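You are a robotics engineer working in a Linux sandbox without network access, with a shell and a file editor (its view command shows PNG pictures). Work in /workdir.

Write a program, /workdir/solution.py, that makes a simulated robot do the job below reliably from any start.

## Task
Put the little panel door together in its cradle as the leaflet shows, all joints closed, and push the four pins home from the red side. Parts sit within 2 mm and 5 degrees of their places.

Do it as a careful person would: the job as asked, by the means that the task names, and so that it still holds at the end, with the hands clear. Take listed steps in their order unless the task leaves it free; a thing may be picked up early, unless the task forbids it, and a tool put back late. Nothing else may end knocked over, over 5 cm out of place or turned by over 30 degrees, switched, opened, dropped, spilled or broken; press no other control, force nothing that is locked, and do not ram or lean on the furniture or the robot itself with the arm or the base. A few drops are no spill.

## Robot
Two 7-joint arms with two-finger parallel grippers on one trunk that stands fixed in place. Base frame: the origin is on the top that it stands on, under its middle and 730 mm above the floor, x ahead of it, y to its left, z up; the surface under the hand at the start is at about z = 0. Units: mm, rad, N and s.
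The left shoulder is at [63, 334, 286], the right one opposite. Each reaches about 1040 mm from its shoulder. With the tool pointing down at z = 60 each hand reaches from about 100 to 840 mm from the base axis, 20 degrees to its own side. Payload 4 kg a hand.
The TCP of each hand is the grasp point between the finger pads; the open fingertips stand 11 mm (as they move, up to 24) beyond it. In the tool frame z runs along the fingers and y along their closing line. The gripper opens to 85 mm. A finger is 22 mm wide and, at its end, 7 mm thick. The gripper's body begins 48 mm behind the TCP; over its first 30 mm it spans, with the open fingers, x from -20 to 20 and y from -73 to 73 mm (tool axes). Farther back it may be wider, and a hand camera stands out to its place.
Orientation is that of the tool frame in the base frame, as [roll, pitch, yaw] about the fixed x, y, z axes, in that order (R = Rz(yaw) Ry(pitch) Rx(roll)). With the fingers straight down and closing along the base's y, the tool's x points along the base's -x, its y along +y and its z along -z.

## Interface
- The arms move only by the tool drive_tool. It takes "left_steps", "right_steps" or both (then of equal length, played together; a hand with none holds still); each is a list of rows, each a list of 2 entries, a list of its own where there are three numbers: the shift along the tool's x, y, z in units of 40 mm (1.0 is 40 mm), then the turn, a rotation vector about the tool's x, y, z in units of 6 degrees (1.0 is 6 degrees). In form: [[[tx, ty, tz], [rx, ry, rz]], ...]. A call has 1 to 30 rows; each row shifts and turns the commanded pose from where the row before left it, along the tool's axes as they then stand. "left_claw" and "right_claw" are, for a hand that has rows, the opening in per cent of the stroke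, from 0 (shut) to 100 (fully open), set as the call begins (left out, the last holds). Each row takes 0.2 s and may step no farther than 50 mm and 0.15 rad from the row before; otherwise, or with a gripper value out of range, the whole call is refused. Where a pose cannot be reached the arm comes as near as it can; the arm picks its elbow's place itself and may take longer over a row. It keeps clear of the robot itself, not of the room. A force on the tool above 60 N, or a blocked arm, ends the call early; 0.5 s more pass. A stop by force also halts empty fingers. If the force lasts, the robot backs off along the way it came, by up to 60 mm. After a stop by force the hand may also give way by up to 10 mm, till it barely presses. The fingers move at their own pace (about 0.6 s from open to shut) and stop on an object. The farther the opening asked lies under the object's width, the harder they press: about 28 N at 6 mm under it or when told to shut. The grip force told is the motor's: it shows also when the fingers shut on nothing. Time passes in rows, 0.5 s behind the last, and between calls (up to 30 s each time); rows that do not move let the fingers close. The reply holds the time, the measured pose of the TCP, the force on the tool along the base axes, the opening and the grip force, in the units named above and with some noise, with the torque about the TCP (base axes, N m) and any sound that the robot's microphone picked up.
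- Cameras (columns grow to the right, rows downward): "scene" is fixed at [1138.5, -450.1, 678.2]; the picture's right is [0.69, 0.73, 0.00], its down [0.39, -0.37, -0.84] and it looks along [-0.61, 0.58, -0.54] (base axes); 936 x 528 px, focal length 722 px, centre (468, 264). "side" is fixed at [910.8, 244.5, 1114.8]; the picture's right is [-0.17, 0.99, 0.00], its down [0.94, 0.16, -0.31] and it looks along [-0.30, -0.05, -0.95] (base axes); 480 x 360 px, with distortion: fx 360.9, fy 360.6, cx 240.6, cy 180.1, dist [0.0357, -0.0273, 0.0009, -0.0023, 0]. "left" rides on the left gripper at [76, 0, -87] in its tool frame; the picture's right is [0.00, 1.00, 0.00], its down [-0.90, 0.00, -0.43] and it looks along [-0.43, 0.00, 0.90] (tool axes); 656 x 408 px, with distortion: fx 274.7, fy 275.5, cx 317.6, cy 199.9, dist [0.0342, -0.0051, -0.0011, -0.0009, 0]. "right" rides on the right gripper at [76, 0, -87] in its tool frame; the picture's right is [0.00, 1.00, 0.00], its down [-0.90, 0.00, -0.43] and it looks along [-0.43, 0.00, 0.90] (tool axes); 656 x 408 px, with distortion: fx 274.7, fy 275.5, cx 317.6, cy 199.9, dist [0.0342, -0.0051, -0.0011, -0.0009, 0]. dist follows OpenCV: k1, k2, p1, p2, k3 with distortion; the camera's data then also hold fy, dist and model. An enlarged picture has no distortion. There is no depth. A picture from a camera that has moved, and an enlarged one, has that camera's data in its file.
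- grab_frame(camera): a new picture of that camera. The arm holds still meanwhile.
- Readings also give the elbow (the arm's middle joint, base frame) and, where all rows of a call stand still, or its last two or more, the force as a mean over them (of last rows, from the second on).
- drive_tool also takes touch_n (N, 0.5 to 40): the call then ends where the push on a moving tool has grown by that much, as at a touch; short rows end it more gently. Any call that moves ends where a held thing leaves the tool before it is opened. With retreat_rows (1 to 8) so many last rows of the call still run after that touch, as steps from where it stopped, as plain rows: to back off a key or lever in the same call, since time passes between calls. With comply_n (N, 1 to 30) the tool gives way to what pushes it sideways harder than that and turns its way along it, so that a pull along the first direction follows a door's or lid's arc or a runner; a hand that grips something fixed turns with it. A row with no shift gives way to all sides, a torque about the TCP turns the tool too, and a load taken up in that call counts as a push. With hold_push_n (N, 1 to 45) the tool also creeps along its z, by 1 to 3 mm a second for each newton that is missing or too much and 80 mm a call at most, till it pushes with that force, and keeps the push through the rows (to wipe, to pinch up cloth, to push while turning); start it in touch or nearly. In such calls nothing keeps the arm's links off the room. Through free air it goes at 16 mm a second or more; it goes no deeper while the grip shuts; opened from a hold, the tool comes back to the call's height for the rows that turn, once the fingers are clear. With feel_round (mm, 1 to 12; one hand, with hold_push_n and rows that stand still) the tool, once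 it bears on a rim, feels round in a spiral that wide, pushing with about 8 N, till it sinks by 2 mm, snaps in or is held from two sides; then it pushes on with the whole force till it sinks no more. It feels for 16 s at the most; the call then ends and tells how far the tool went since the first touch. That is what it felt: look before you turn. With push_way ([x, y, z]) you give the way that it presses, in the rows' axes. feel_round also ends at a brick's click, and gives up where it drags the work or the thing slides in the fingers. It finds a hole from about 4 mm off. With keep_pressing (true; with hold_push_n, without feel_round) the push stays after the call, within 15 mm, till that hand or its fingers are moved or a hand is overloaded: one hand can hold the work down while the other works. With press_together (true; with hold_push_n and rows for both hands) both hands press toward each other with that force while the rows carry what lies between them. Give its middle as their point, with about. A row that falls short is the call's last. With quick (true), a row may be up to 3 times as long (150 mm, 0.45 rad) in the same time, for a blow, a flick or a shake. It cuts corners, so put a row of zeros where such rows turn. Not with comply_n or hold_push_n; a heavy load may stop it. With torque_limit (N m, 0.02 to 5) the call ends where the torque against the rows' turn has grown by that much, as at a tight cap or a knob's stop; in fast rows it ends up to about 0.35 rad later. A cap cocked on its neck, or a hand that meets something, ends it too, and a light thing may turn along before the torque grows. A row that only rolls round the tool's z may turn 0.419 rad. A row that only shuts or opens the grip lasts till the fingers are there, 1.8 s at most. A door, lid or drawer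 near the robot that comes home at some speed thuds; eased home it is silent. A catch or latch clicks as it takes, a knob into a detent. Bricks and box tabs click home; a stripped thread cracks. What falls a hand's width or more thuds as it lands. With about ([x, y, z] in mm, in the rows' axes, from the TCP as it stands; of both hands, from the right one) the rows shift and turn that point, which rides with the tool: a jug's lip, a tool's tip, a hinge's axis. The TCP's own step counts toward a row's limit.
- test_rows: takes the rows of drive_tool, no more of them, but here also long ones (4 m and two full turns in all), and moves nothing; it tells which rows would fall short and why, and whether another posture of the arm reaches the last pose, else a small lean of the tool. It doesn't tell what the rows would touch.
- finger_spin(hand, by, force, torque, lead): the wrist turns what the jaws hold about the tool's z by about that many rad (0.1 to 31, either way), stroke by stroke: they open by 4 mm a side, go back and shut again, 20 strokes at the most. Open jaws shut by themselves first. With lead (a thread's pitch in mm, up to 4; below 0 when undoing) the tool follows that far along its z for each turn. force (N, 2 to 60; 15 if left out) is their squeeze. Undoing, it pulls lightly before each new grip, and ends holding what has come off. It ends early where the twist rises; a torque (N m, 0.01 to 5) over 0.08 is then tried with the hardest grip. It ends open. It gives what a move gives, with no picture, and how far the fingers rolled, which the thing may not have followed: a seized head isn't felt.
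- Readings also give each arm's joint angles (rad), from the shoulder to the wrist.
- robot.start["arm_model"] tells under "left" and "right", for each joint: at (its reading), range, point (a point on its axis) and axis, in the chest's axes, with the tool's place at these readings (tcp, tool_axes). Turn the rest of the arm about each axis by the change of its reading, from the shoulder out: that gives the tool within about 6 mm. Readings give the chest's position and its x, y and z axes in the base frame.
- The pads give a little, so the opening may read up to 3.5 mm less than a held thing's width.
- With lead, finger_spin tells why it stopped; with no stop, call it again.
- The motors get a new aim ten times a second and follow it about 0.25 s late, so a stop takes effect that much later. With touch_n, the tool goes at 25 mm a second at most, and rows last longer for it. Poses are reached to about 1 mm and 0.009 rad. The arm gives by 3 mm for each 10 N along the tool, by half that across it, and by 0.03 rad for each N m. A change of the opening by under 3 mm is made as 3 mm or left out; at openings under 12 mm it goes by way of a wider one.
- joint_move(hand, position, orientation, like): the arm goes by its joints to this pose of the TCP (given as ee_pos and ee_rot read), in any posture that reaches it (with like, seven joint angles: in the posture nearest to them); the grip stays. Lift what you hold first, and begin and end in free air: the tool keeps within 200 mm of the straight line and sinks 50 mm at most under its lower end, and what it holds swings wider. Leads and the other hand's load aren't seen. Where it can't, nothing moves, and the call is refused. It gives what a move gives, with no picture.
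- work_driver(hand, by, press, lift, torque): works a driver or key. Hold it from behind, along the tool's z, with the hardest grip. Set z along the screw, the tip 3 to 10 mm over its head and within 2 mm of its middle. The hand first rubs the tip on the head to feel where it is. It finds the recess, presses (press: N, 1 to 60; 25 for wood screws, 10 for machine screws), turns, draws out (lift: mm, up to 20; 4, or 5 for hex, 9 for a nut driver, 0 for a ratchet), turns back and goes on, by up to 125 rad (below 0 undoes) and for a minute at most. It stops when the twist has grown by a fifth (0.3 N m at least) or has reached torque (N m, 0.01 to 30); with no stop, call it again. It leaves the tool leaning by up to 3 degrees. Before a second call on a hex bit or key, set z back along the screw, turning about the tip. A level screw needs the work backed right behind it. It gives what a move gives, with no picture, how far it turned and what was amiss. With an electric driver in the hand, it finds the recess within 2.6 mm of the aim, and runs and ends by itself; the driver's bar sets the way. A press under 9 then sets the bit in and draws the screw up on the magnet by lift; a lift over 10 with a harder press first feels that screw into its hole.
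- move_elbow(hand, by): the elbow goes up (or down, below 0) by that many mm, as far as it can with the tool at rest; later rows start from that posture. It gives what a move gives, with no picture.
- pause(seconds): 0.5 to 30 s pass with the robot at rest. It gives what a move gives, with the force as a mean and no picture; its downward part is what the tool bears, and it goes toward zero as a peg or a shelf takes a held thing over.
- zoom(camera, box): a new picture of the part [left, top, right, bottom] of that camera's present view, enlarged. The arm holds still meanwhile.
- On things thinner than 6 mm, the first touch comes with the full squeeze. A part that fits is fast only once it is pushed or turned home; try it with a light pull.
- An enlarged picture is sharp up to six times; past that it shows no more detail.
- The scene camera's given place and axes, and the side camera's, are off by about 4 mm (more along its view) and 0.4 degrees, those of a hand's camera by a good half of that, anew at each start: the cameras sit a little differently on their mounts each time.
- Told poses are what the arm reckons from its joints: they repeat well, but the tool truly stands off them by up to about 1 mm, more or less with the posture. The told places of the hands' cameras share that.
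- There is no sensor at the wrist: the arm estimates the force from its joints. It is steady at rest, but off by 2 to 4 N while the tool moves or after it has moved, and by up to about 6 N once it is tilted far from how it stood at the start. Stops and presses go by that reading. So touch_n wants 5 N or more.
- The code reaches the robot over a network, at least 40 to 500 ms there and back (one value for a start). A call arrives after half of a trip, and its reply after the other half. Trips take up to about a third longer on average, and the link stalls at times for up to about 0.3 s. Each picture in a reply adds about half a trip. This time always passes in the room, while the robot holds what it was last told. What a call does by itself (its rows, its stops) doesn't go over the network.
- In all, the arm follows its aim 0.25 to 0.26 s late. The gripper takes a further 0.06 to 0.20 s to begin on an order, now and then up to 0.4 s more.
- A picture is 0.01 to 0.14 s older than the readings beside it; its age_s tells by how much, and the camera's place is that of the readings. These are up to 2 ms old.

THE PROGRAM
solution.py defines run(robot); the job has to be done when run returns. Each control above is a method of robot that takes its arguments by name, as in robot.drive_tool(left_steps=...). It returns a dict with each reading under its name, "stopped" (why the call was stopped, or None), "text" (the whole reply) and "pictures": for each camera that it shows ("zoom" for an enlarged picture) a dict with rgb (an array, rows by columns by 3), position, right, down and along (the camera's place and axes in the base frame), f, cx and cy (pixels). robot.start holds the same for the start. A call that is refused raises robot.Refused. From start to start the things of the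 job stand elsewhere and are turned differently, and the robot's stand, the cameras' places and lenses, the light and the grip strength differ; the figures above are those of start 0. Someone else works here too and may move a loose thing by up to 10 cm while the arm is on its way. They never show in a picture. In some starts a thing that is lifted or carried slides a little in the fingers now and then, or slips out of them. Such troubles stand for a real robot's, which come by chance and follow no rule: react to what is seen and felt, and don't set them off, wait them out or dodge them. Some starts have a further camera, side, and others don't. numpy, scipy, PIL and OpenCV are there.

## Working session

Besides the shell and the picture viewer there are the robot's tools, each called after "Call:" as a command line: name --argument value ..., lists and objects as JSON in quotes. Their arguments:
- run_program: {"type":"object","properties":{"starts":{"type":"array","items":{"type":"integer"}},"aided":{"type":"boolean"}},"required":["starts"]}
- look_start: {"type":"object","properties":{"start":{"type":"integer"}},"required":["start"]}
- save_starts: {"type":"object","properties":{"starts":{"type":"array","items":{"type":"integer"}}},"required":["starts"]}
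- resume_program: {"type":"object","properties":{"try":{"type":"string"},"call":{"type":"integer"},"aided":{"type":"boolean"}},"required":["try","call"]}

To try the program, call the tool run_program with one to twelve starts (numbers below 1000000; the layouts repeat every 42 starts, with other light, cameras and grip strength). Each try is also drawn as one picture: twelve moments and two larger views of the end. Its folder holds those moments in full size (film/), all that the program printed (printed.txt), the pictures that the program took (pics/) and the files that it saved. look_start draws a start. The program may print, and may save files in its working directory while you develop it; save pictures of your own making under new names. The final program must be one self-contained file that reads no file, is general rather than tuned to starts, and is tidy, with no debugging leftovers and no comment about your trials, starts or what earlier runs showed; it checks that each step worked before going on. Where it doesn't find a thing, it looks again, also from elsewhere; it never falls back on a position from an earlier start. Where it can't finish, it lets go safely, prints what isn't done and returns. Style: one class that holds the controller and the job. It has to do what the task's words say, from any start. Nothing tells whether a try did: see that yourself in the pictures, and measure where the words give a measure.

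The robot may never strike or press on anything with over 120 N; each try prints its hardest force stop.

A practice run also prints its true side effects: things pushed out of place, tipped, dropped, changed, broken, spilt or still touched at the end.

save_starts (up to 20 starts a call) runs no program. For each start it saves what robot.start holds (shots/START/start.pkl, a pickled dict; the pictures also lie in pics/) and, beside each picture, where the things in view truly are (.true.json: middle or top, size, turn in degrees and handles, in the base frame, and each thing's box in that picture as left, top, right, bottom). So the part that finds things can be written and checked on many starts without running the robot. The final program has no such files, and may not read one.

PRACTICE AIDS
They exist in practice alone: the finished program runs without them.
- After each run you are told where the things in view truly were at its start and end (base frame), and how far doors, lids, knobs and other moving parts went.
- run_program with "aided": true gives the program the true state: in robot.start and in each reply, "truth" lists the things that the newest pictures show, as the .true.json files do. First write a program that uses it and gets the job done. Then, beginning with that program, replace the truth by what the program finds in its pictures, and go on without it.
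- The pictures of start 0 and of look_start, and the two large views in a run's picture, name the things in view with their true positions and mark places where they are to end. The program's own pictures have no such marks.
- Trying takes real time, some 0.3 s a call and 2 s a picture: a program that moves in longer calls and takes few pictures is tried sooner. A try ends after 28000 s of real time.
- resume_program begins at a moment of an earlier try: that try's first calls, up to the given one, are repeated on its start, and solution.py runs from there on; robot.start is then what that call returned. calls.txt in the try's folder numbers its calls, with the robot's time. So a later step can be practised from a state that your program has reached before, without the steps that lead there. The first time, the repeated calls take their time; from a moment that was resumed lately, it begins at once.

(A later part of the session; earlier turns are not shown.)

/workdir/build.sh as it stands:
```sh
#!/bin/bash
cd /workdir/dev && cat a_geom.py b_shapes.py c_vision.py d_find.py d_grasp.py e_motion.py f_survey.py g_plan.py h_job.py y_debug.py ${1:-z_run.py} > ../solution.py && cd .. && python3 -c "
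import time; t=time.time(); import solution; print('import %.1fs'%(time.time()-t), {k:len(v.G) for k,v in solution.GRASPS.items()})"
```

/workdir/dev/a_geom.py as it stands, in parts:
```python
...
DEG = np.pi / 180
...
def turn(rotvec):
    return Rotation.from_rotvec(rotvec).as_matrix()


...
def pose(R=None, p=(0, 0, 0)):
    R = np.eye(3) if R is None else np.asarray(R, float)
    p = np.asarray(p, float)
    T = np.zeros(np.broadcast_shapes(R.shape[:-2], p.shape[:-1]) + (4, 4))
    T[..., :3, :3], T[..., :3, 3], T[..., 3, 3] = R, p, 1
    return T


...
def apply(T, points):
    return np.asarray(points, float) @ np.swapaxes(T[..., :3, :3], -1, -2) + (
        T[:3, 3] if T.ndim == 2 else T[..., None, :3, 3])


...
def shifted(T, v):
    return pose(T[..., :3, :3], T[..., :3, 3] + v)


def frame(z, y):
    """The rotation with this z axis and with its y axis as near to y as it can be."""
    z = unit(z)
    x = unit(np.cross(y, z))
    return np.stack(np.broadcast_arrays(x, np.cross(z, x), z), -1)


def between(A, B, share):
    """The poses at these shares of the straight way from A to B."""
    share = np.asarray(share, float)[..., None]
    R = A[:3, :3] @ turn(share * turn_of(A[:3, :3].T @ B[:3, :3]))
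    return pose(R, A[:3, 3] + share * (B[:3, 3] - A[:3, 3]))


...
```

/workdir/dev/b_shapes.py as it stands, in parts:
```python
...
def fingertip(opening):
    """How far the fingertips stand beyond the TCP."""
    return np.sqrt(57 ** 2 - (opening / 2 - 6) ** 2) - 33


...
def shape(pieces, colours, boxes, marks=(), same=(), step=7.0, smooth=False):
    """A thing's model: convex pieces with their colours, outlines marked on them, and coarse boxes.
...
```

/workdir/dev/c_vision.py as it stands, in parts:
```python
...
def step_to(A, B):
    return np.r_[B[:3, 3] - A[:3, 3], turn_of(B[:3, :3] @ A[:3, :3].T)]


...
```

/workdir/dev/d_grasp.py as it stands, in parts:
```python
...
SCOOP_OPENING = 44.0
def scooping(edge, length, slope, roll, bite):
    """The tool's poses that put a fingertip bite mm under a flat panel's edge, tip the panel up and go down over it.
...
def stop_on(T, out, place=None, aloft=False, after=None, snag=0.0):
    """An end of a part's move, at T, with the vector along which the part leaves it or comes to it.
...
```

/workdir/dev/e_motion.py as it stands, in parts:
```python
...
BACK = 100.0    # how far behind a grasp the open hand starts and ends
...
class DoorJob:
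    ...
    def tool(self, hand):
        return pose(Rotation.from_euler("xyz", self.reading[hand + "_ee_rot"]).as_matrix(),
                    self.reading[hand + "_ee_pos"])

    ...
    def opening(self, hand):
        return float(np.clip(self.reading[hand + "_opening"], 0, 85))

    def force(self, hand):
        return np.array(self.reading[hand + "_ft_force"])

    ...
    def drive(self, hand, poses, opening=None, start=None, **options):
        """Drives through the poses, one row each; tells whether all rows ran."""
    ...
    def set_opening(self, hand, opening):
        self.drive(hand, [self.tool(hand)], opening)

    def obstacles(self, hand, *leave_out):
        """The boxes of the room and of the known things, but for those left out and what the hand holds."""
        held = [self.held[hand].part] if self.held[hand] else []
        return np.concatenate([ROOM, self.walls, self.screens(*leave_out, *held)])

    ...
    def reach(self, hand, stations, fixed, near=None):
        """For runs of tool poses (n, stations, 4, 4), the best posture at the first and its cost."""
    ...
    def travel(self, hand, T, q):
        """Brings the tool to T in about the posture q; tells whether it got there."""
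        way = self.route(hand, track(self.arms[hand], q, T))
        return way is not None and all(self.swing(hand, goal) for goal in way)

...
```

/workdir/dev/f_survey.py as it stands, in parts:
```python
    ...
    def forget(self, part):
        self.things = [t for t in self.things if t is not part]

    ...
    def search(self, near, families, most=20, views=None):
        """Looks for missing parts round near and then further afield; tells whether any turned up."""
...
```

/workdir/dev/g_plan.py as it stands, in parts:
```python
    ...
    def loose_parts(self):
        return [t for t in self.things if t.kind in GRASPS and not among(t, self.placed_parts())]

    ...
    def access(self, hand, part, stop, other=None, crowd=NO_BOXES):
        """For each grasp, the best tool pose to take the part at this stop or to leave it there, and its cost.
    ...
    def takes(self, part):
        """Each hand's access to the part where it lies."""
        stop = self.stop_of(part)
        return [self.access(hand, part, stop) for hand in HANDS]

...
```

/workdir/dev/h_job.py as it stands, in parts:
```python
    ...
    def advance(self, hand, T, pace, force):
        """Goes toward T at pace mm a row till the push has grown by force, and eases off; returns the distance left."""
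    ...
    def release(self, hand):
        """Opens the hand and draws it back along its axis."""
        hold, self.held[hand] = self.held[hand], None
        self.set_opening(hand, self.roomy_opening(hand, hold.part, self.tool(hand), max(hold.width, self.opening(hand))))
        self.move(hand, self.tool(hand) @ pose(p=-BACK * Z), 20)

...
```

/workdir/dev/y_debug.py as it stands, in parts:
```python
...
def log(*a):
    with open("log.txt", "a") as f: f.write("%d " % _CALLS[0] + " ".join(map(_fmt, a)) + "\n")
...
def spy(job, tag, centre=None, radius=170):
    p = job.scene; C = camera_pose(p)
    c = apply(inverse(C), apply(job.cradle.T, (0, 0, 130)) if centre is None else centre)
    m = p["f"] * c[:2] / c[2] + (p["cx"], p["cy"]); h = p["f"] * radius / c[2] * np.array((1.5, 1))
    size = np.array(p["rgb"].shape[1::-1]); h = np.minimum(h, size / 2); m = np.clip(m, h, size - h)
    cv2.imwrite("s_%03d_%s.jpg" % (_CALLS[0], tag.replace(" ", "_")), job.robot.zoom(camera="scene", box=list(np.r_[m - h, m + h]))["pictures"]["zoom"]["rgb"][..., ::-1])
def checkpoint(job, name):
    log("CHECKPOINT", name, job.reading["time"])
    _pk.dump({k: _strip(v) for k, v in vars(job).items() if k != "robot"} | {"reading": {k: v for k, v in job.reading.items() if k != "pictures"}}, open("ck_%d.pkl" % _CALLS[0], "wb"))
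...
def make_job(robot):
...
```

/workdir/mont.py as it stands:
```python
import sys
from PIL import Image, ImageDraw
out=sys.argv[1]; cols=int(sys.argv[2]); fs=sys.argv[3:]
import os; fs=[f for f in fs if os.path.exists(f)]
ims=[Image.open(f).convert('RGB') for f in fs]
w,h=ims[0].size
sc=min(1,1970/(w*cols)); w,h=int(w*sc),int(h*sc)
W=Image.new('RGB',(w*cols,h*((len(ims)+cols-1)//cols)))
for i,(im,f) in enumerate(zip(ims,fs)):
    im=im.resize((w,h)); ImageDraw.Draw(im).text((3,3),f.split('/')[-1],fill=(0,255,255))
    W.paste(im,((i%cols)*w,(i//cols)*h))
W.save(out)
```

View /tmp/top.png

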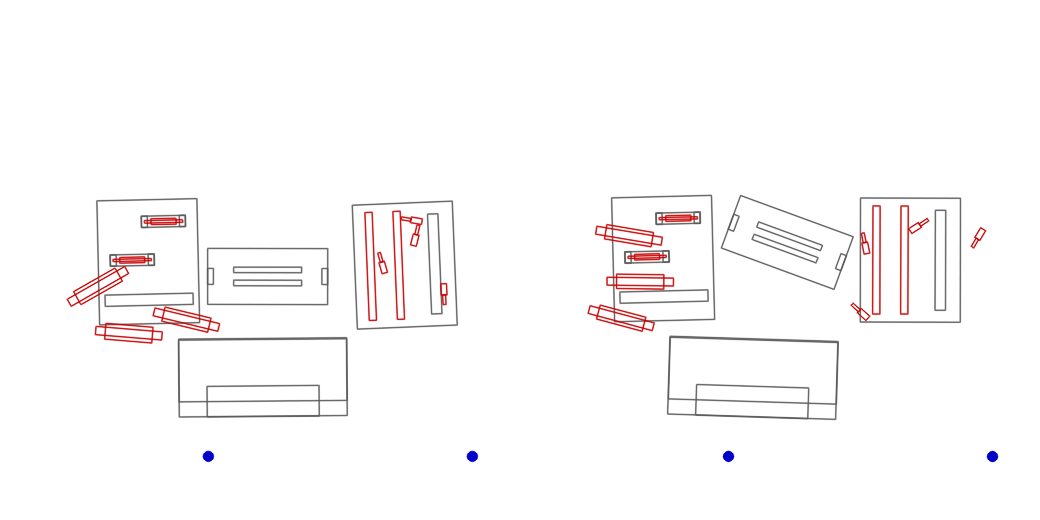

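```bash
cd /workdir && cat > dev/z_scoop.py <<'EOF'
def panel_truth():
    return [(t["centre"], t.get("yaw"), t.get("tilt")) for t in _TRUTH if "walnut" in t["name"] and abs(t["centre"][1] - 240) < 150]
def lay_flat(job):
    part = max((t for t in job.loose_parts() if t.kind == "panel"), key=lambda t: t.T[0, 3])
    T = pose(turn(50 * DEG * X), (612, 170, 2)) @ pose(turn(-100 * DEG * X)) @ pose(p=66.5 * Z)
    take = job.takes(part)[0]
    leg = job.leg(part, take, job.access("left", part, stop_on(T, 80 * Z), take))
    log(leg.cost)
    assert job.take(leg) and job.travel("left", shifted(leg.put.tool, leg.put.out), leg.put.q)
    job.advance("left", shifted(leg.put.tool, -3 * Z), 4, 6)
    job.release("left")
    job.forget(part)
    job.search(np.array((612, 240, 0.)), ["panel"], 1)
    checkpoint(job, "flat")
def stepwise(job, panel, slope, side):
    hand = "left"
    opts = [same @ pose(frame(Z, Y)) @ pose(p=(0, -1.3, -66.5)) for same in panel.shape.same]
    edge = min((e for e in opts if (panel.T @ e)[2, 1] > 0), key=lambda e: (panel.T @ e)[1, 2])
    runs = np.array([scooping(panel.T @ edge, 133, slope * DEG, roll, -BACK)[0][:1] for roll in (0, np.pi)])
    q, cost = job.reach(hand, runs, job.obstacles(hand, panel))
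    cost += 5 * (runs[:, 0, 0, 0] > 0)
    rest = 133, slope * DEG, np.pi * cost.argmin()
    job.set_opening(hand, SCOOP_OPENING)
    assert job.travel(hand, runs[cost.argmin(), 0], q[cost.argmin()])
    job.move(hand, scooping(panel.T @ edge, *rest, -8)[0][0], 15)
    bite = 10 - job.advance(hand, scooping(panel.T @ edge, *rest, 10)[0][0], 1, 5)
    tools, move = scooping(panel.T @ edge, *rest, bite)
    at = (panel.T @ edge)[:3, 3]
    log("bite", bite, at, panel_truth())
    spy(job, "st", at, 45)
    for k, T in enumerate(np.r_[between(*tools[:2], [0.5]), tools[1:8]]):
        job.drive(hand, [T])
        corner = apply(job.tool(hand), (0, -22 * np.cos(rest[2]), fingertip(44)))
        log(k, "corner", corner, step_to(T, job.tool(hand)), job.force(hand), panel_truth())
        if k in (1, 2, 3): spy(job, "st", at, 45)
    job.drive(hand, tools[8:]); log(panel_truth()); spy(job, "st", at + 60 * Z, 110)
    job.set_opening(hand, 0); log("closed", job.opening(hand), panel_truth())
def run(robot):
    job, resumed = make_job(robot)
    if not any(t.kind == "panel" and t.T[2, 3] < 30 for t in job.things): lay_flat(job)
    panel = min((t for t in job.loose_parts() if t.kind == "panel"), key=lambda t: t.T[2, 3])
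    log(panel.T[:3, 3], panel.T[:3, 1], panel_truth())
    stepwise(job, panel, 55, 1)
EOF
./build.sh z_scoop.py; echo /workdir/runs/018_start3/ck_72.pkl >> resume.txt
```

```text
import 1.5s {'stile': 756, 'end rail': 1168, 'centre rail': 584, 'panel': 104, 'pin': 712}
```

Call:
resume_program --try "018_start3" --call 72 --aided true

```text
start 3: the program ran to its end; ended at 263 s after 48 calls; force stops 0; side effects: none; picture: runs/020_start3/film.png
truly, at the start (base frame, mm): door cradle middle [510.0, 180.0, 32.0], turned 90.0 degrees; oak stile middle [536.0, -76.0, 27.0], turned -178.0 degrees; oak stile middle [539.0, -146.0, 27.0], turned -178.0 degrees; drawbore pin middle [545.0, -105.0, 16.0], turned -76.0 degrees; drawbore pin middle [613.0, -189.0, 17.0], turned 76.0 degrees; drawbore pin middle [652.0, -178.0, 16.0], turned -9.0 degrees; drawbore pin middle [466.0, -260.0, 17.0], turned 93.0 degrees; oak end rail middle [402.0, 383.0, 18.0], turned 167.0 degrees; oak centre rail middle [486.0, 605.0, 18.0], turned 29.0 degrees; oak end rail middle [369.0, 528.0, 14.0], turned -5.0 degrees; raised walnut panel middle [648.0, 441.0, 78.0], turned 91.0 degrees; raised walnut panel middle [551.0, 519.0, 78.0], turned 91.0 degrees; door leaflet middle [261.0, 194.0, 133.0], turned 91.0 degrees; rail and panel board middle [547.0, 479.0, 25.0], turned 91.0 degrees; stile and pin board middle [539.0, -161.0, 18.0], turned 92.0 degrees
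truly, at the end (base frame, mm): door cradle middle [510.0, 180.0, 32.0], turned 90.0 degrees; oak stile middle [536.0, -76.0, 27.0], turned -178.0 degrees; oak stile middle [539.0, -146.0, 27.0], turned -178.0 degrees; drawbore pin middle [545.0, -105.0, 16.0], turned -76.0 degrees; drawbore pin middle [613.0, -189.0, 17.0], turned 76.0 degrees; drawbore pin middle [652.0, -178.0, 16.0], turned -9.0 degrees; drawbore pin middle [466.0, -260.0, 17.0], turned 93.0 degrees; oak end rail middle [402.0, 383.0, 18.0], turned 167.0 degrees; oak centre rail middle [486.0, 605.0, 18.0], turned 29.0 degrees; oak end rail middle [369.0, 528.0, 14.0], turned -4.0 degrees; raised walnut panel middle [684.0, 172.0, 7.0], turned 9.0 degrees; raised walnut panel middle [551.0, 519.0, 78.0], turned 91.0 degrees; rail and panel board middle [547.0, 479.0, 25.0], turned 91.0 degrees; stile and pin board middle [539.0, -161.0, 18.0], turned 92.0 degrees; door leaflet middle [261.0, 194.0, 133.0], turned 91.0 degrees; black star knob middle [415.0, -605.0, 14.0], turned -90.0 degrees
```

```bash
cd /workdir/runs/020_start3; cut -c1-220 log.txt; python3 ../../mont.py /tmp/m.png 3 s_*.jpg
```

```text
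72 0.00
76 hover panel [0.1 0.4 -0.3][0.2 -0.2 0.1] 0.69 130.79 0.69
78     advance True 0.27 [0.6 0.8 1.2] 37.10
79 hover panel [-0.0 0.4 -0.6][0.1 -0.1 -0.0] 0.73 138.14 0.75
83     advance True 0.88 [1.2 1.6 -0.1] 37.10
84 closed [-0.4 0.3 -0.3][0.3 0.2 -0.4] 13.90 [1.7 2.2 0.2]
88     advance False 37.77 [1.9 -0.8 -0.4] 13.90
89 TRUTH-OFF raised walnut panel [627.0 217.0 60.0] 8.00 55 25.34
90 TRUTH-OFF raised walnut panel [641.0 220.0 7.0] 9.00 90 78.66
90 search left [612.0 240.0 0.0] Counter({'panel': 1})
101 panel 0.23 269.54 -0.52
101 found panel [641.0 221.9 6.7] 0.57 748.56 0.92
101 CHECKPOINT flat 229.70
101 [641.0 221.9 6.7] [-0.0 0.0 -1.0] (((641.00 220.00 7.00) 9.00 90))
104 TRUTH-OFF raised walnut panel [684.0 172.0 7.0] 9.00 90 65.84
105     advance False 4.84 [0.5 0.3 1.8] 44.10
105 bite 5.16 [630.6 287.6 6.1] (((684.00 172.00 7.00) 9.00 90))
107 0 corner [630.6 286.0 2.0] [-0.2 0.4 0.1][-0.0 0.1 -0.0] [1.8 1.2 2.0] (((684.00 172.00 7.00) 9.00 90))
108 1 corner [632.0 279.9 1.9] [0.2 -0.9 0.0][0.2 -0.2 -0.0] [0.5 1.6 0.3] (((684.00 172.00 7.00) 9.00 90))
110 2 corner [632.0 280.8 9.6] [0.0 0.6 0.2][-0.1 -0.2 -0.0] [0.0 2.2 1.2] (((684.00 172.00 7.00) 9.00 90))
112 3 corner [631.6 278.7 17.1] [-0.2 -0.5 0.2][-0.2 0.3 0.1] [1.2 2.9 1.6] (((684.00 172.00 7.00) 9.00 90))
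114 4 corner [632.2 278.4 23.9] [0.1 0.3 -0.6][0.2 0.0 0.1] [1.0 2.3 0.8] (((684.00 172.00 7.00) 9.00 90))
115 5 corner [632.5 276.8 31.8] [0.1 0.7 0.1][-0.1 0.0 0.1] [2.6 1.6 -0.6] (((684.00 172.00 7.00) 9.00 90))
116 6 corner [632.4 273.9 38.3] [-0.5 -0.1 -0.6][0.0 -0.2 0.1] [2.0 0.8 1.2] (((684.00 172.00 7.00) 9.00 90))
117 7 corner [634.0 270.9 46.3] [0.7 -0.5 0.3][0.1 0.0 -0.4] [1.8 0.3 1.2] (((684.00 172.00 7.00) 9.00 90))
118 (((684.00 172.00 7.00) 9.00 90))
120 closed 0.00 (((684.00 172.00 7.00) 9.00 90))
```

View /tmp/m.png

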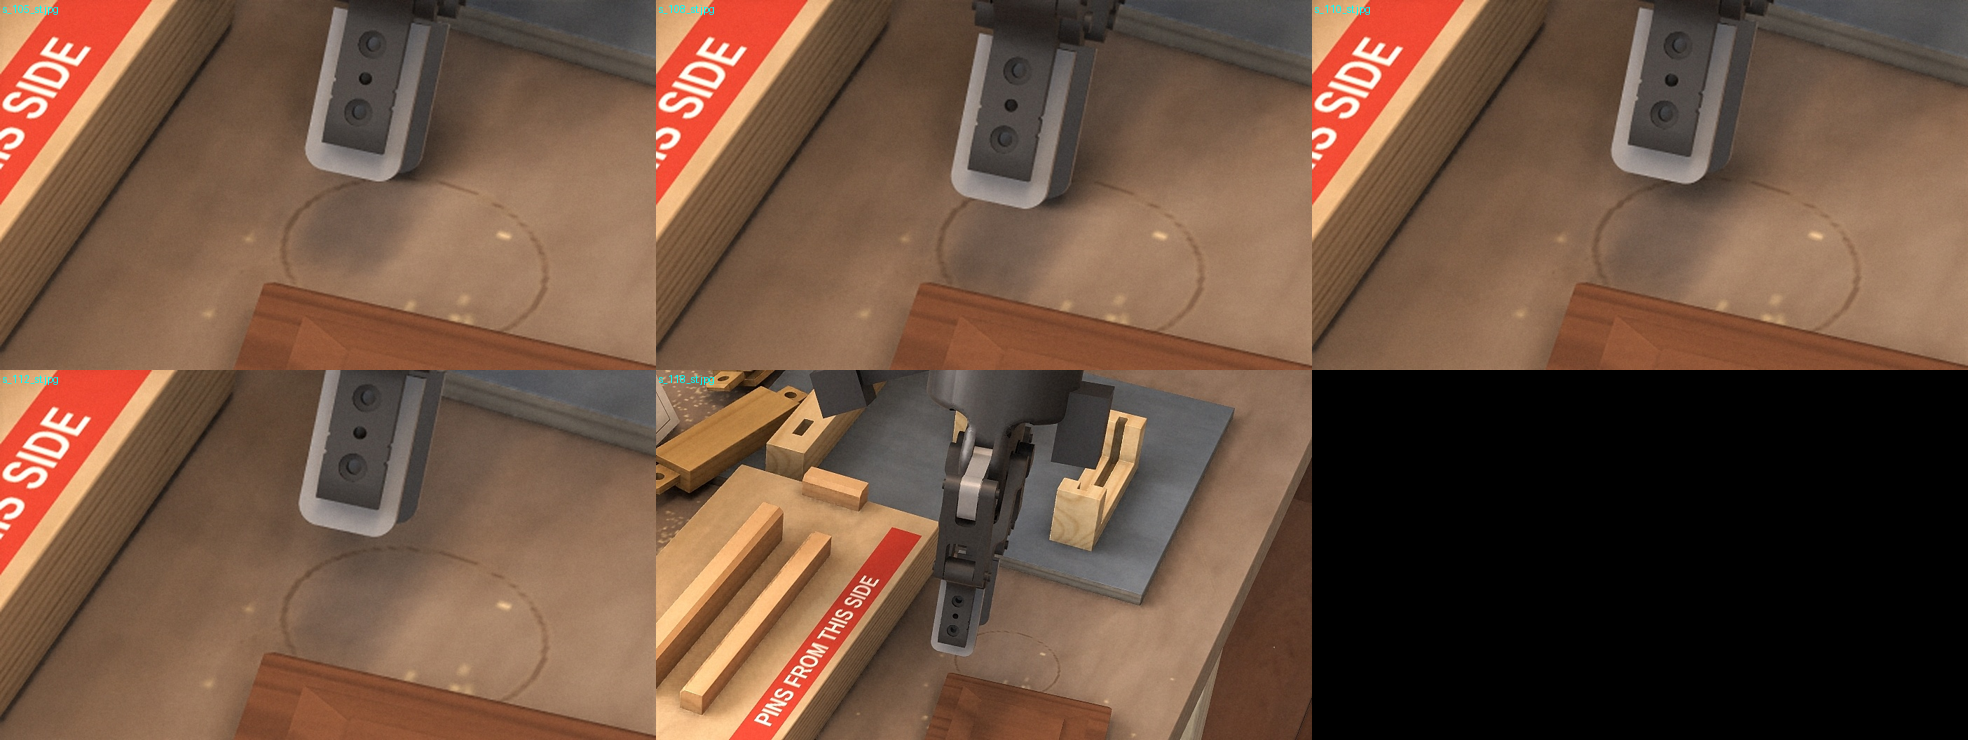

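```bash
cd /workdir && python3 - <<'EOF'
s=open('dev/z_scoop.py').read()
s=s.replace('''    log(panel.T[:3, 3], panel.T[:3, 1], panel_truth())
''','''    job.move("left", shifted(job.tool("left"), 100 * Z))
    job.forget(panel); job.search(np.array(panel_truth()[0][0]), ["panel"], 1)
    panel = min((t for t in job.loose_parts() if t.kind == "panel"), key=lambda t: t.T[2, 3])
    checkpoint(job, "flat2")
    log(panel.T[:3, 3], panel.T[:3, 1], panel_truth())
''')
open('dev/z_scoop.py','w').write(s)
EOF
./build.sh z_scoop.py; cp runs/020_start3/ck_101.pkl runs/020_start3/ck_120.pkl; echo /workdir/runs/020_start3/ck_120.pkl >> resume.txt; tail -2 runs/020_start3/calls.txt
```

```text
import 2.1s {'stile': 756, 'end rail': 1168, 'centre rail': 584, 'panel': 104, 'pin': 712}
119 261.3 s zoom
120 263.0 s drive_tool
```

Call:
resume_program --try "020_start3" --call 120 --aided true

```text
start 3: the program ran to its end; ended at 321 s after 31 calls; force stops 0; side effects: none; picture: runs/021_start3/film.png
truly, at the start (base frame, mm): door cradle middle [510.0, 180.0, 32.0], turned 90.0 degrees; oak stile middle [536.0, -76.0, 27.0], turned -178.0 degrees; oak stile middle [539.0, -146.0, 27.0], turned -178.0 degrees; drawbore pin middle [545.0, -105.0, 16.0], turned -76.0 degrees; drawbore pin middle [613.0, -189.0, 17.0], turned 76.0 degrees; drawbore pin middle [652.0, -178.0, 16.0], turned -9.0 degrees; drawbore pin middle [466.0, -260.0, 17.0], turned 93.0 degrees; oak end rail middle [402.0, 383.0, 18.0], turned 167.0 degrees; oak centre rail middle [486.0, 605.0, 18.0], turned 29.0 degrees; oak end rail middle [369.0, 528.0, 14.0], turned -5.0 degrees; raised walnut panel middle [648.0, 441.0, 78.0], turned 91.0 degrees; raised walnut panel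 middle [551.0, 519.0, 78.0], turned 91.0 degrees; door leaflet middle [261.0, 194.0, 133.0], turned 91.0 degrees; rail and panel board middle [547.0, 479.0, 25.0], turned 91.0 degrees; stile and pin board middle [539.0, -161.0, 18.0], turned 92.0 degrees
truly, at the end (base frame, mm): door cradle middle [510.0, 180.0, 32.0], turned 90.0 degrees; oak stile middle [536.0, -76.0, 27.0], turned -178.0 degrees; oak stile middle [539.0, -146.0, 27.0], turned -178.0 degrees; drawbore pin middle [545.0, -105.0, 16.0], turned -76.0 degrees; drawbore pin middle [613.0, -189.0, 17.0], turned 76.0 degrees; drawbore pin middle [652.0, -178.0, 16.0], turned -9.0 degrees; drawbore pin middle [466.0, -260.0, 17.0], turned 93.0 degrees; oak end rail middle [402.0, 383.0, 18.0], turned 167.0 degrees; oak centre rail middle [486.0, 605.0, 18.0], turned 29.0 degrees; oak end rail middle [369.0, 528.0, 14.0], turned -4.0 degrees; raised walnut panel middle [683.0, 163.0, 7.0], turned 10.0 degrees; raised walnut panel middle [551.0, 519.0, 78.0], turned 91.0 degrees; stile and pin board middle [539.0, -161.0, 18.0], turned 92.0 degrees; black star knob middle [415.0, -605.0, 14.0], turned -90.0 degrees; rail and panel board middle [547.0, 479.0, 25.0], turned 91.0 degrees; new featherboard middle [316.0, -505.0, 7.0], turned 176.0 degrees
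```

```bash
cd /workdir/runs/021_start3; cut -c1-220 log.txt; python3 ../../mont.py /tmp/m.png 2 $(ls s_*.jpg | head -4)
```

```text
121 TRUTH-OFF raised walnut panel [684.0 172.0 7.0] 9.00 90 65.84
121 search left [684.0 172.0 0.0] Counter({'panel': 1})
132 panel 0.26 167.60 -0.81
132 found panel [684.2 174.0 6.5] 0.57 723.82 0.93
132 CHECKPOINT flat2 289.40
132 [684.2 174.0 6.5] [-0.0 -0.0 1.0] (((684.00 172.00 7.00) 9.00 90))
136     advance False 4.59 [-0.8 0.4 1.1] 44.40
136 bite 5.41 [673.8 239.6 6.1] (((684.00 172.00 7.00) 9.00 90))
138 0 corner [674.8 238.7 2.0] [0.7 1.0 0.3][0.2 -0.0 0.2] [-0.5 2.3 2.7] (((684.00 172.00 7.00) 9.00 90))
139 1 corner [674.6 234.1 2.4] [-0.5 1.4 0.8][-0.0 -0.3 -0.2] [-1.2 2.7 3.6] (((684.00 169.00 7.00) 9.00 90))
141 TRUTH-OFF raised walnut panel [683.0 163.0 7.0] 10.00 90 11.03
141 2 corner [673.7 229.8 7.3] [-1.1 -2.1 -1.8][-0.6 0.3 -0.3] [0.9 -0.6 -0.6] (((683.00 163.00 7.00) 10.00 90))
143 3 corner [676.0 231.8 17.6] [0.9 0.4 0.9][0.4 -0.1 0.2] [0.9 0.2 -1.2] (((683.00 163.00 7.00) 10.00 90))
145 4 corner [675.0 230.0 24.1] [-0.4 0.4 0.1][-0.3 -0.2 0.2] [0.9 1.5 -0.8] (((683.00 163.00 7.00) 10.00 90))
146 5 corner [675.3 227.4 30.8] [0.0 -0.7 -0.7][0.1 0.4 -0.2] [0.9 1.5 0.2] (((683.00 163.00 7.00) 10.00 90))
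147 6 corner [676.0 226.2 37.9] [0.0 0.4 -0.6][-0.1 -0.3 0.2] [1.1 1.7 0.2] (((683.00 163.00 7.00) 10.00 90))
148 7 corner [676.5 222.9 46.6] [0.3 -0.4 1.0][0.1 -0.0 0.2] [-0.2 1.4 -0.1] (((683.00 163.00 7.00) 10.00 90))
149 (((683.00 163.00 7.00) 10.00 90))
151 closed 0.00 (((683.00 163.00 7.00) 10.00 90))
```

View /tmp/m.png

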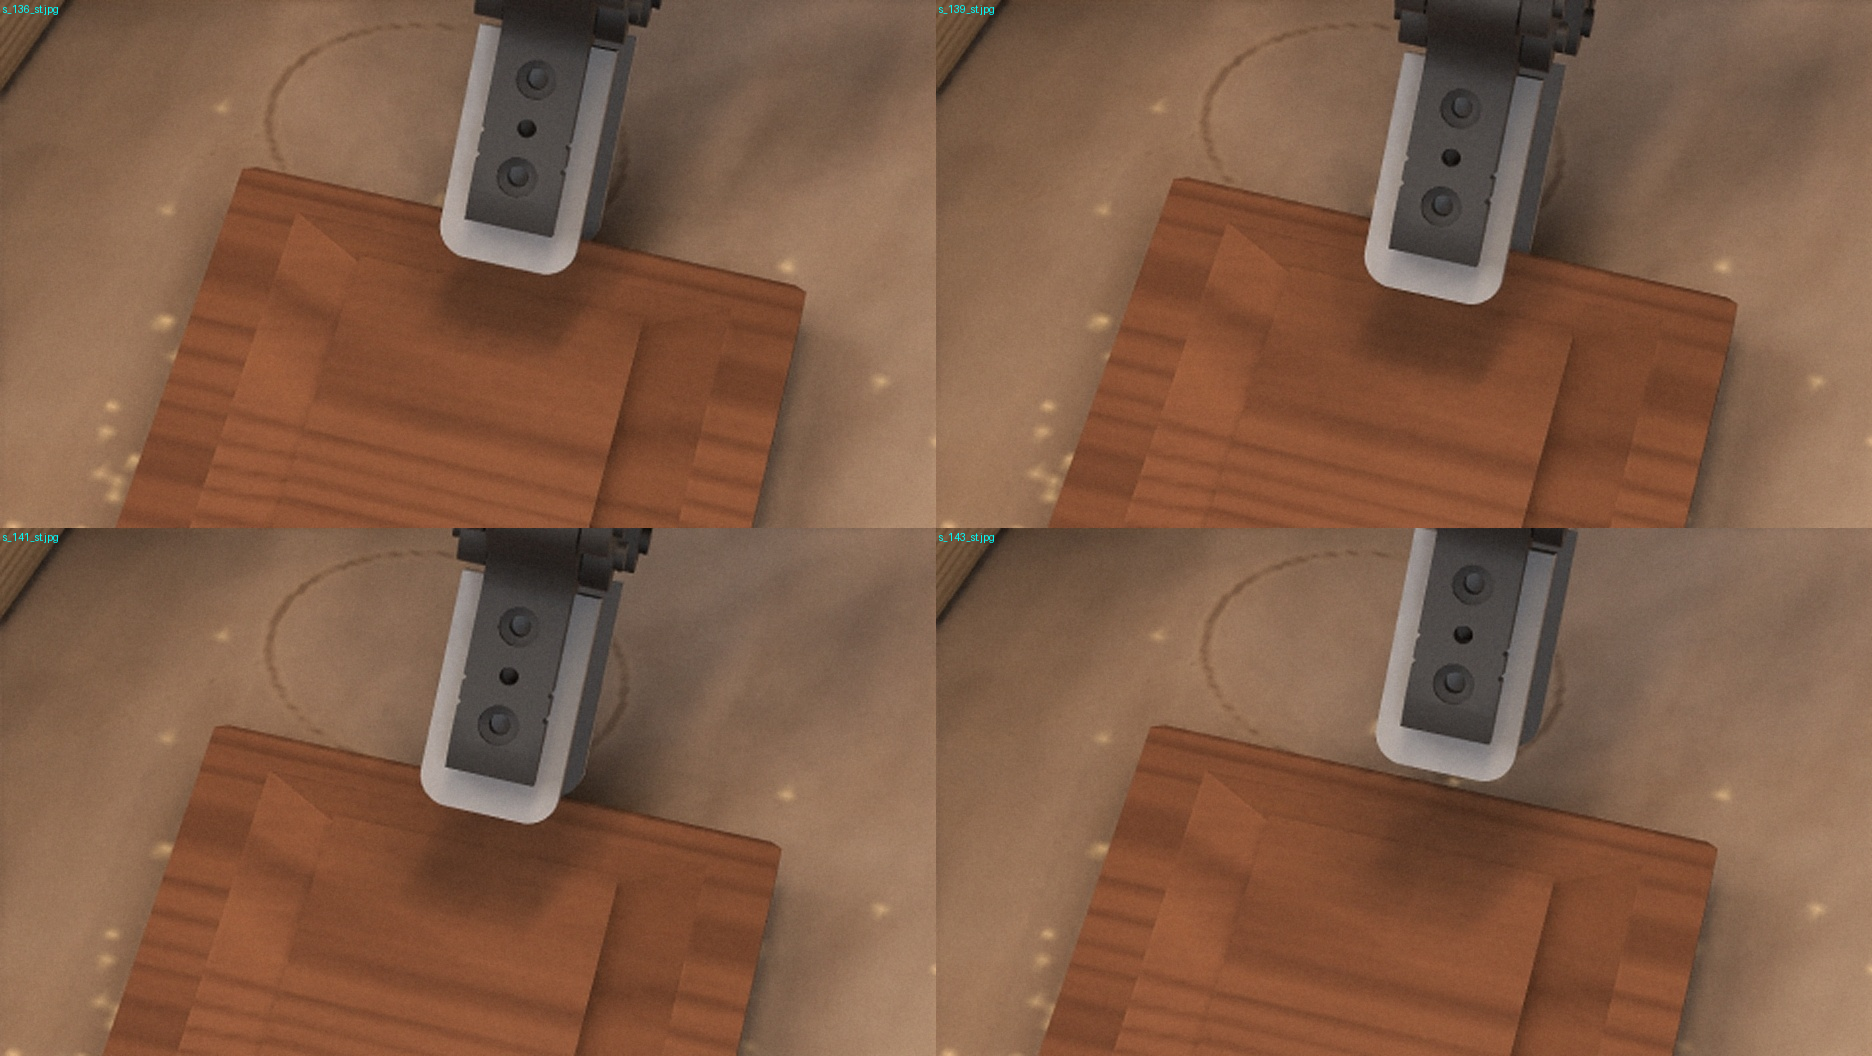

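```bash
cd /workdir && python3 - <<'EOF'
s=open('dev/z_scoop.py').read()
a=s.index("    tools, move = scooping(panel.T @ edge, *rest, bite)"); b=s.index("def run(robot)")
s=s[:a]+'''    at, f = (panel.T @ edge)[:3, 3], (panel.T @ edge)[:3, 2]
    T0 = job.tool(hand)
    def report(tag):
        corner = apply(job.tool(hand), (0, -22 * np.cos(rest[2]), fingertip(44)))
        log(tag, "corner", corner, job.force(hand), panel_truth())
    report("touch")
    job.drive(hand, [shifted(T0, 1.2 * Z)]); report("eased")
    T1 = shifted(T0, 1.2 * Z)
    pts = [k * f for k in range(1, 11)] + [10 * f + k * (0.6 * f + 0.8 * Z) for k in range(1, 11)]
    job.drive(hand, [shifted(T1, p) for p in pts], start=T1); report("lift8")
    T2 = shifted(T1, pts[-1]); spy(job, "st", at, 45)
    pts = [2 * k * (0.3 * f + Z) for k in range(1, 11)]
    job.drive(hand, [shifted(T2, p) for p in pts], start=T2); report("lift28"); spy(job, "st", at, 60)
'''+s[b:]
s=s.replace('''    job.move("left", shifted(job.tool("left"), 100 * Z))
    job.forget(panel); job.search(np.array(panel_truth()[0][0]), ["panel"], 1)
    panel = min((t for t in job.loose_parts() if t.kind == "panel"), key=lambda t: t.T[2, 3])
    checkpoint(job, "flat2")
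''','')
open('dev/z_scoop.py','w').write(s)
EOF
./build.sh z_scoop.py; echo /workdir/runs/021_start3/ck_132.pkl >> resume.txt; sed -n 131,133p runs/021_start3/calls.txt
```

```text
import 2.0s {'stile': 756, 'end rail': 1168, 'centre rail': 584, 'panel': 104, 'pin': 712}
131 289.4 s joint_move
132 289.5 s zoom
133 294.4 s drive_tool
```

Call:
resume_program --try "021_start3" --call 132 --aided true

```text
start 3: the program ran to its end; ended at 314 s after 10 calls; force stops 0; side effects: none; picture: runs/022_start3/film.png
truly, at the start (base frame, mm): door cradle middle [510.0, 180.0, 32.0], turned 90.0 degrees; oak stile middle [536.0, -76.0, 27.0], turned -178.0 degrees; oak stile middle [539.0, -146.0, 27.0], turned -178.0 degrees; drawbore pin middle [545.0, -105.0, 16.0], turned -76.0 degrees; drawbore pin middle [613.0, -189.0, 17.0], turned 76.0 degrees; drawbore pin middle [652.0, -178.0, 16.0], turned -9.0 degrees; drawbore pin middle [466.0, -260.0, 17.0], turned 93.0 degrees; oak end rail middle [402.0, 383.0, 18.0], turned 167.0 degrees; oak centre rail middle [486.0, 605.0, 18.0], turned 29.0 degrees; oak end rail middle [369.0, 528.0, 14.0], turned -5.0 degrees; raised walnut panel middle [648.0, 441.0, 78.0], turned 91.0 degrees; raised walnut panel middle [551.0, 519.0, 78.0], turned 91.0 degrees; door leaflet middle [261.0, 194.0, 133.0], turned 91.0 degrees; rail and panel board middle [547.0, 479.0, 25.0], turned 91.0 degrees; stile and pin board middle [539.0, -161.0, 18.0], turned 92.0 degrees
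truly, at the end (base frame, mm): door cradle middle [510.0, 180.0, 32.0], turned 90.0 degrees; oak stile middle [536.0, -76.0, 27.0], turned -178.0 degrees; oak stile middle [539.0, -146.0, 27.0], turned -178.0 degrees; drawbore pin middle [545.0, -105.0, 16.0], turned -76.0 degrees; drawbore pin middle [613.0, -189.0, 17.0], turned 76.0 degrees; drawbore pin middle [652.0, -178.0, 16.0], turned -9.0 degrees; drawbore pin middle [466.0, -260.0, 17.0], turned 93.0 degrees; oak end rail middle [402.0, 383.0, 18.0], turned 167.0 degrees; oak centre rail middle [486.0, 605.0, 18.0], turned 29.0 degrees; oak end rail middle [369.0, 528.0, 14.0], turned -4.0 degrees; raised walnut panel middle [686.0, 161.0, 7.0], turned 10.0 degrees; raised walnut panel middle [551.0, 519.0, 78.0], turned 91.0 degrees; rail and panel board middle [547.0, 479.0, 25.0], turned 91.0 degrees; black star knob middle [415.0, -605.0, 14.0], turned -90.0 degrees; door leaflet middle [261.0, 194.0, 133.0], turned 91.0 degrees; stile and pin board middle [539.0, -161.0, 18.0], turned 92.0 degrees
```

```bash
cd /workdir/runs/022_start3; cut -c1-220 log.txt
```

```text
132 [684.2 174.0 6.5] [-0.0 -0.0 1.0] ()
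136     advance True 3.78 [-0.5 2.4 5.9] 44.70
137 touch corner [674.5 241.2 2.1] [1.6 0.5 2.6] (((684.00 172.00 7.00) 9.00 90))
138 eased corner [674.3 241.3 2.1] [1.3 -0.2 1.5] (((684.00 172.00 7.00) 9.00 90))
139 TRUTH-OFF raised walnut panel [686.0 161.0 7.0] 10.00 90 13.09
139 lift8 corner [677.1 226.4 9.2] [0.1 0.5 -0.8] (((686.00 161.00 7.00) 10.00 90))
141 lift28 corner [677.4 219.9 28.8] [-0.3 2.4 0.3] (((686.00 161.00 7.00) 10.00 90))
```

```bash
cd /workdir && ls && wc -l dev/*.py && cat build.sh && cat resume.txt
```

```text
bak
build.sh
dev
lst.py
lst2.py
mont.py
pics
resume.txt
runs
shots
solution.py
start0
   169 dev/a_geom.py
   289 dev/b_shapes.py
    60 dev/base.py
   242 dev/c_vision.py
   374 dev/d_find.py
   115 dev/d_grasp.py
    31 dev/e1.py
   250 dev/e_motion.py
   169 dev/f_survey.py
   177 dev/g_plan.py
   558 dev/h_job.py
    11 dev/k.py
    16 dev/ld.py
   119 dev/m.py
    14 dev/m1.py
     8 dev/m2.py
    18 dev/m3.py
    16 dev/m4.py
   182 dev/old_g_job.py
    25 dev/p1.py
    15 dev/sheet.py
    10 dev/t1.py
    13 dev/top.py
    40 dev/tri.py
     3 dev/v1.py
     7 dev/v2.py
     8 dev/v3.py
     9 dev/v4.py
    15 dev/v5.py
    18 dev/v6.py
    18 dev/v7.py
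    16 dev/w1.py
     5 dev/w2.py
     6 dev/w3.py
    14 dev/w4.py
    80 dev/y_debug.py
    48 dev/z_collect.py
     4 dev/z_run.py
    45 dev/z_scoop.py
  3217 total
#!/bin/bash
cd /workdir/dev && cat a_geom.py b_shapes.py c_vision.py d_find.py d_grasp.py e_motion.py f_survey.py g_plan.py h_job.py y_debug.py ${1:-z_run.py} > ../solution.py && cd .. && python3 -c "
import time; t=time.time(); import solution; print('import %.1fs'%(time.time()-t), {k:len(v.G) for k,v in solution.GRASPS.items()})"
/workdir/runs/018_start10/ck_423.pkl
/workdir/runs/018_start8/ck_186.pkl
/workdir/runs/018_start5/ck_243.pkl
/workdir/runs/018_start22/ck_281.pkl
/workdir/runs/018_start14/ck_161.pkl
/workdir/runs/018_start3/ck_72.pkl
/workdir/runs/020_start3/ck_120.pkl
/workdir/runs/021_start3/ck_132.pkl
```

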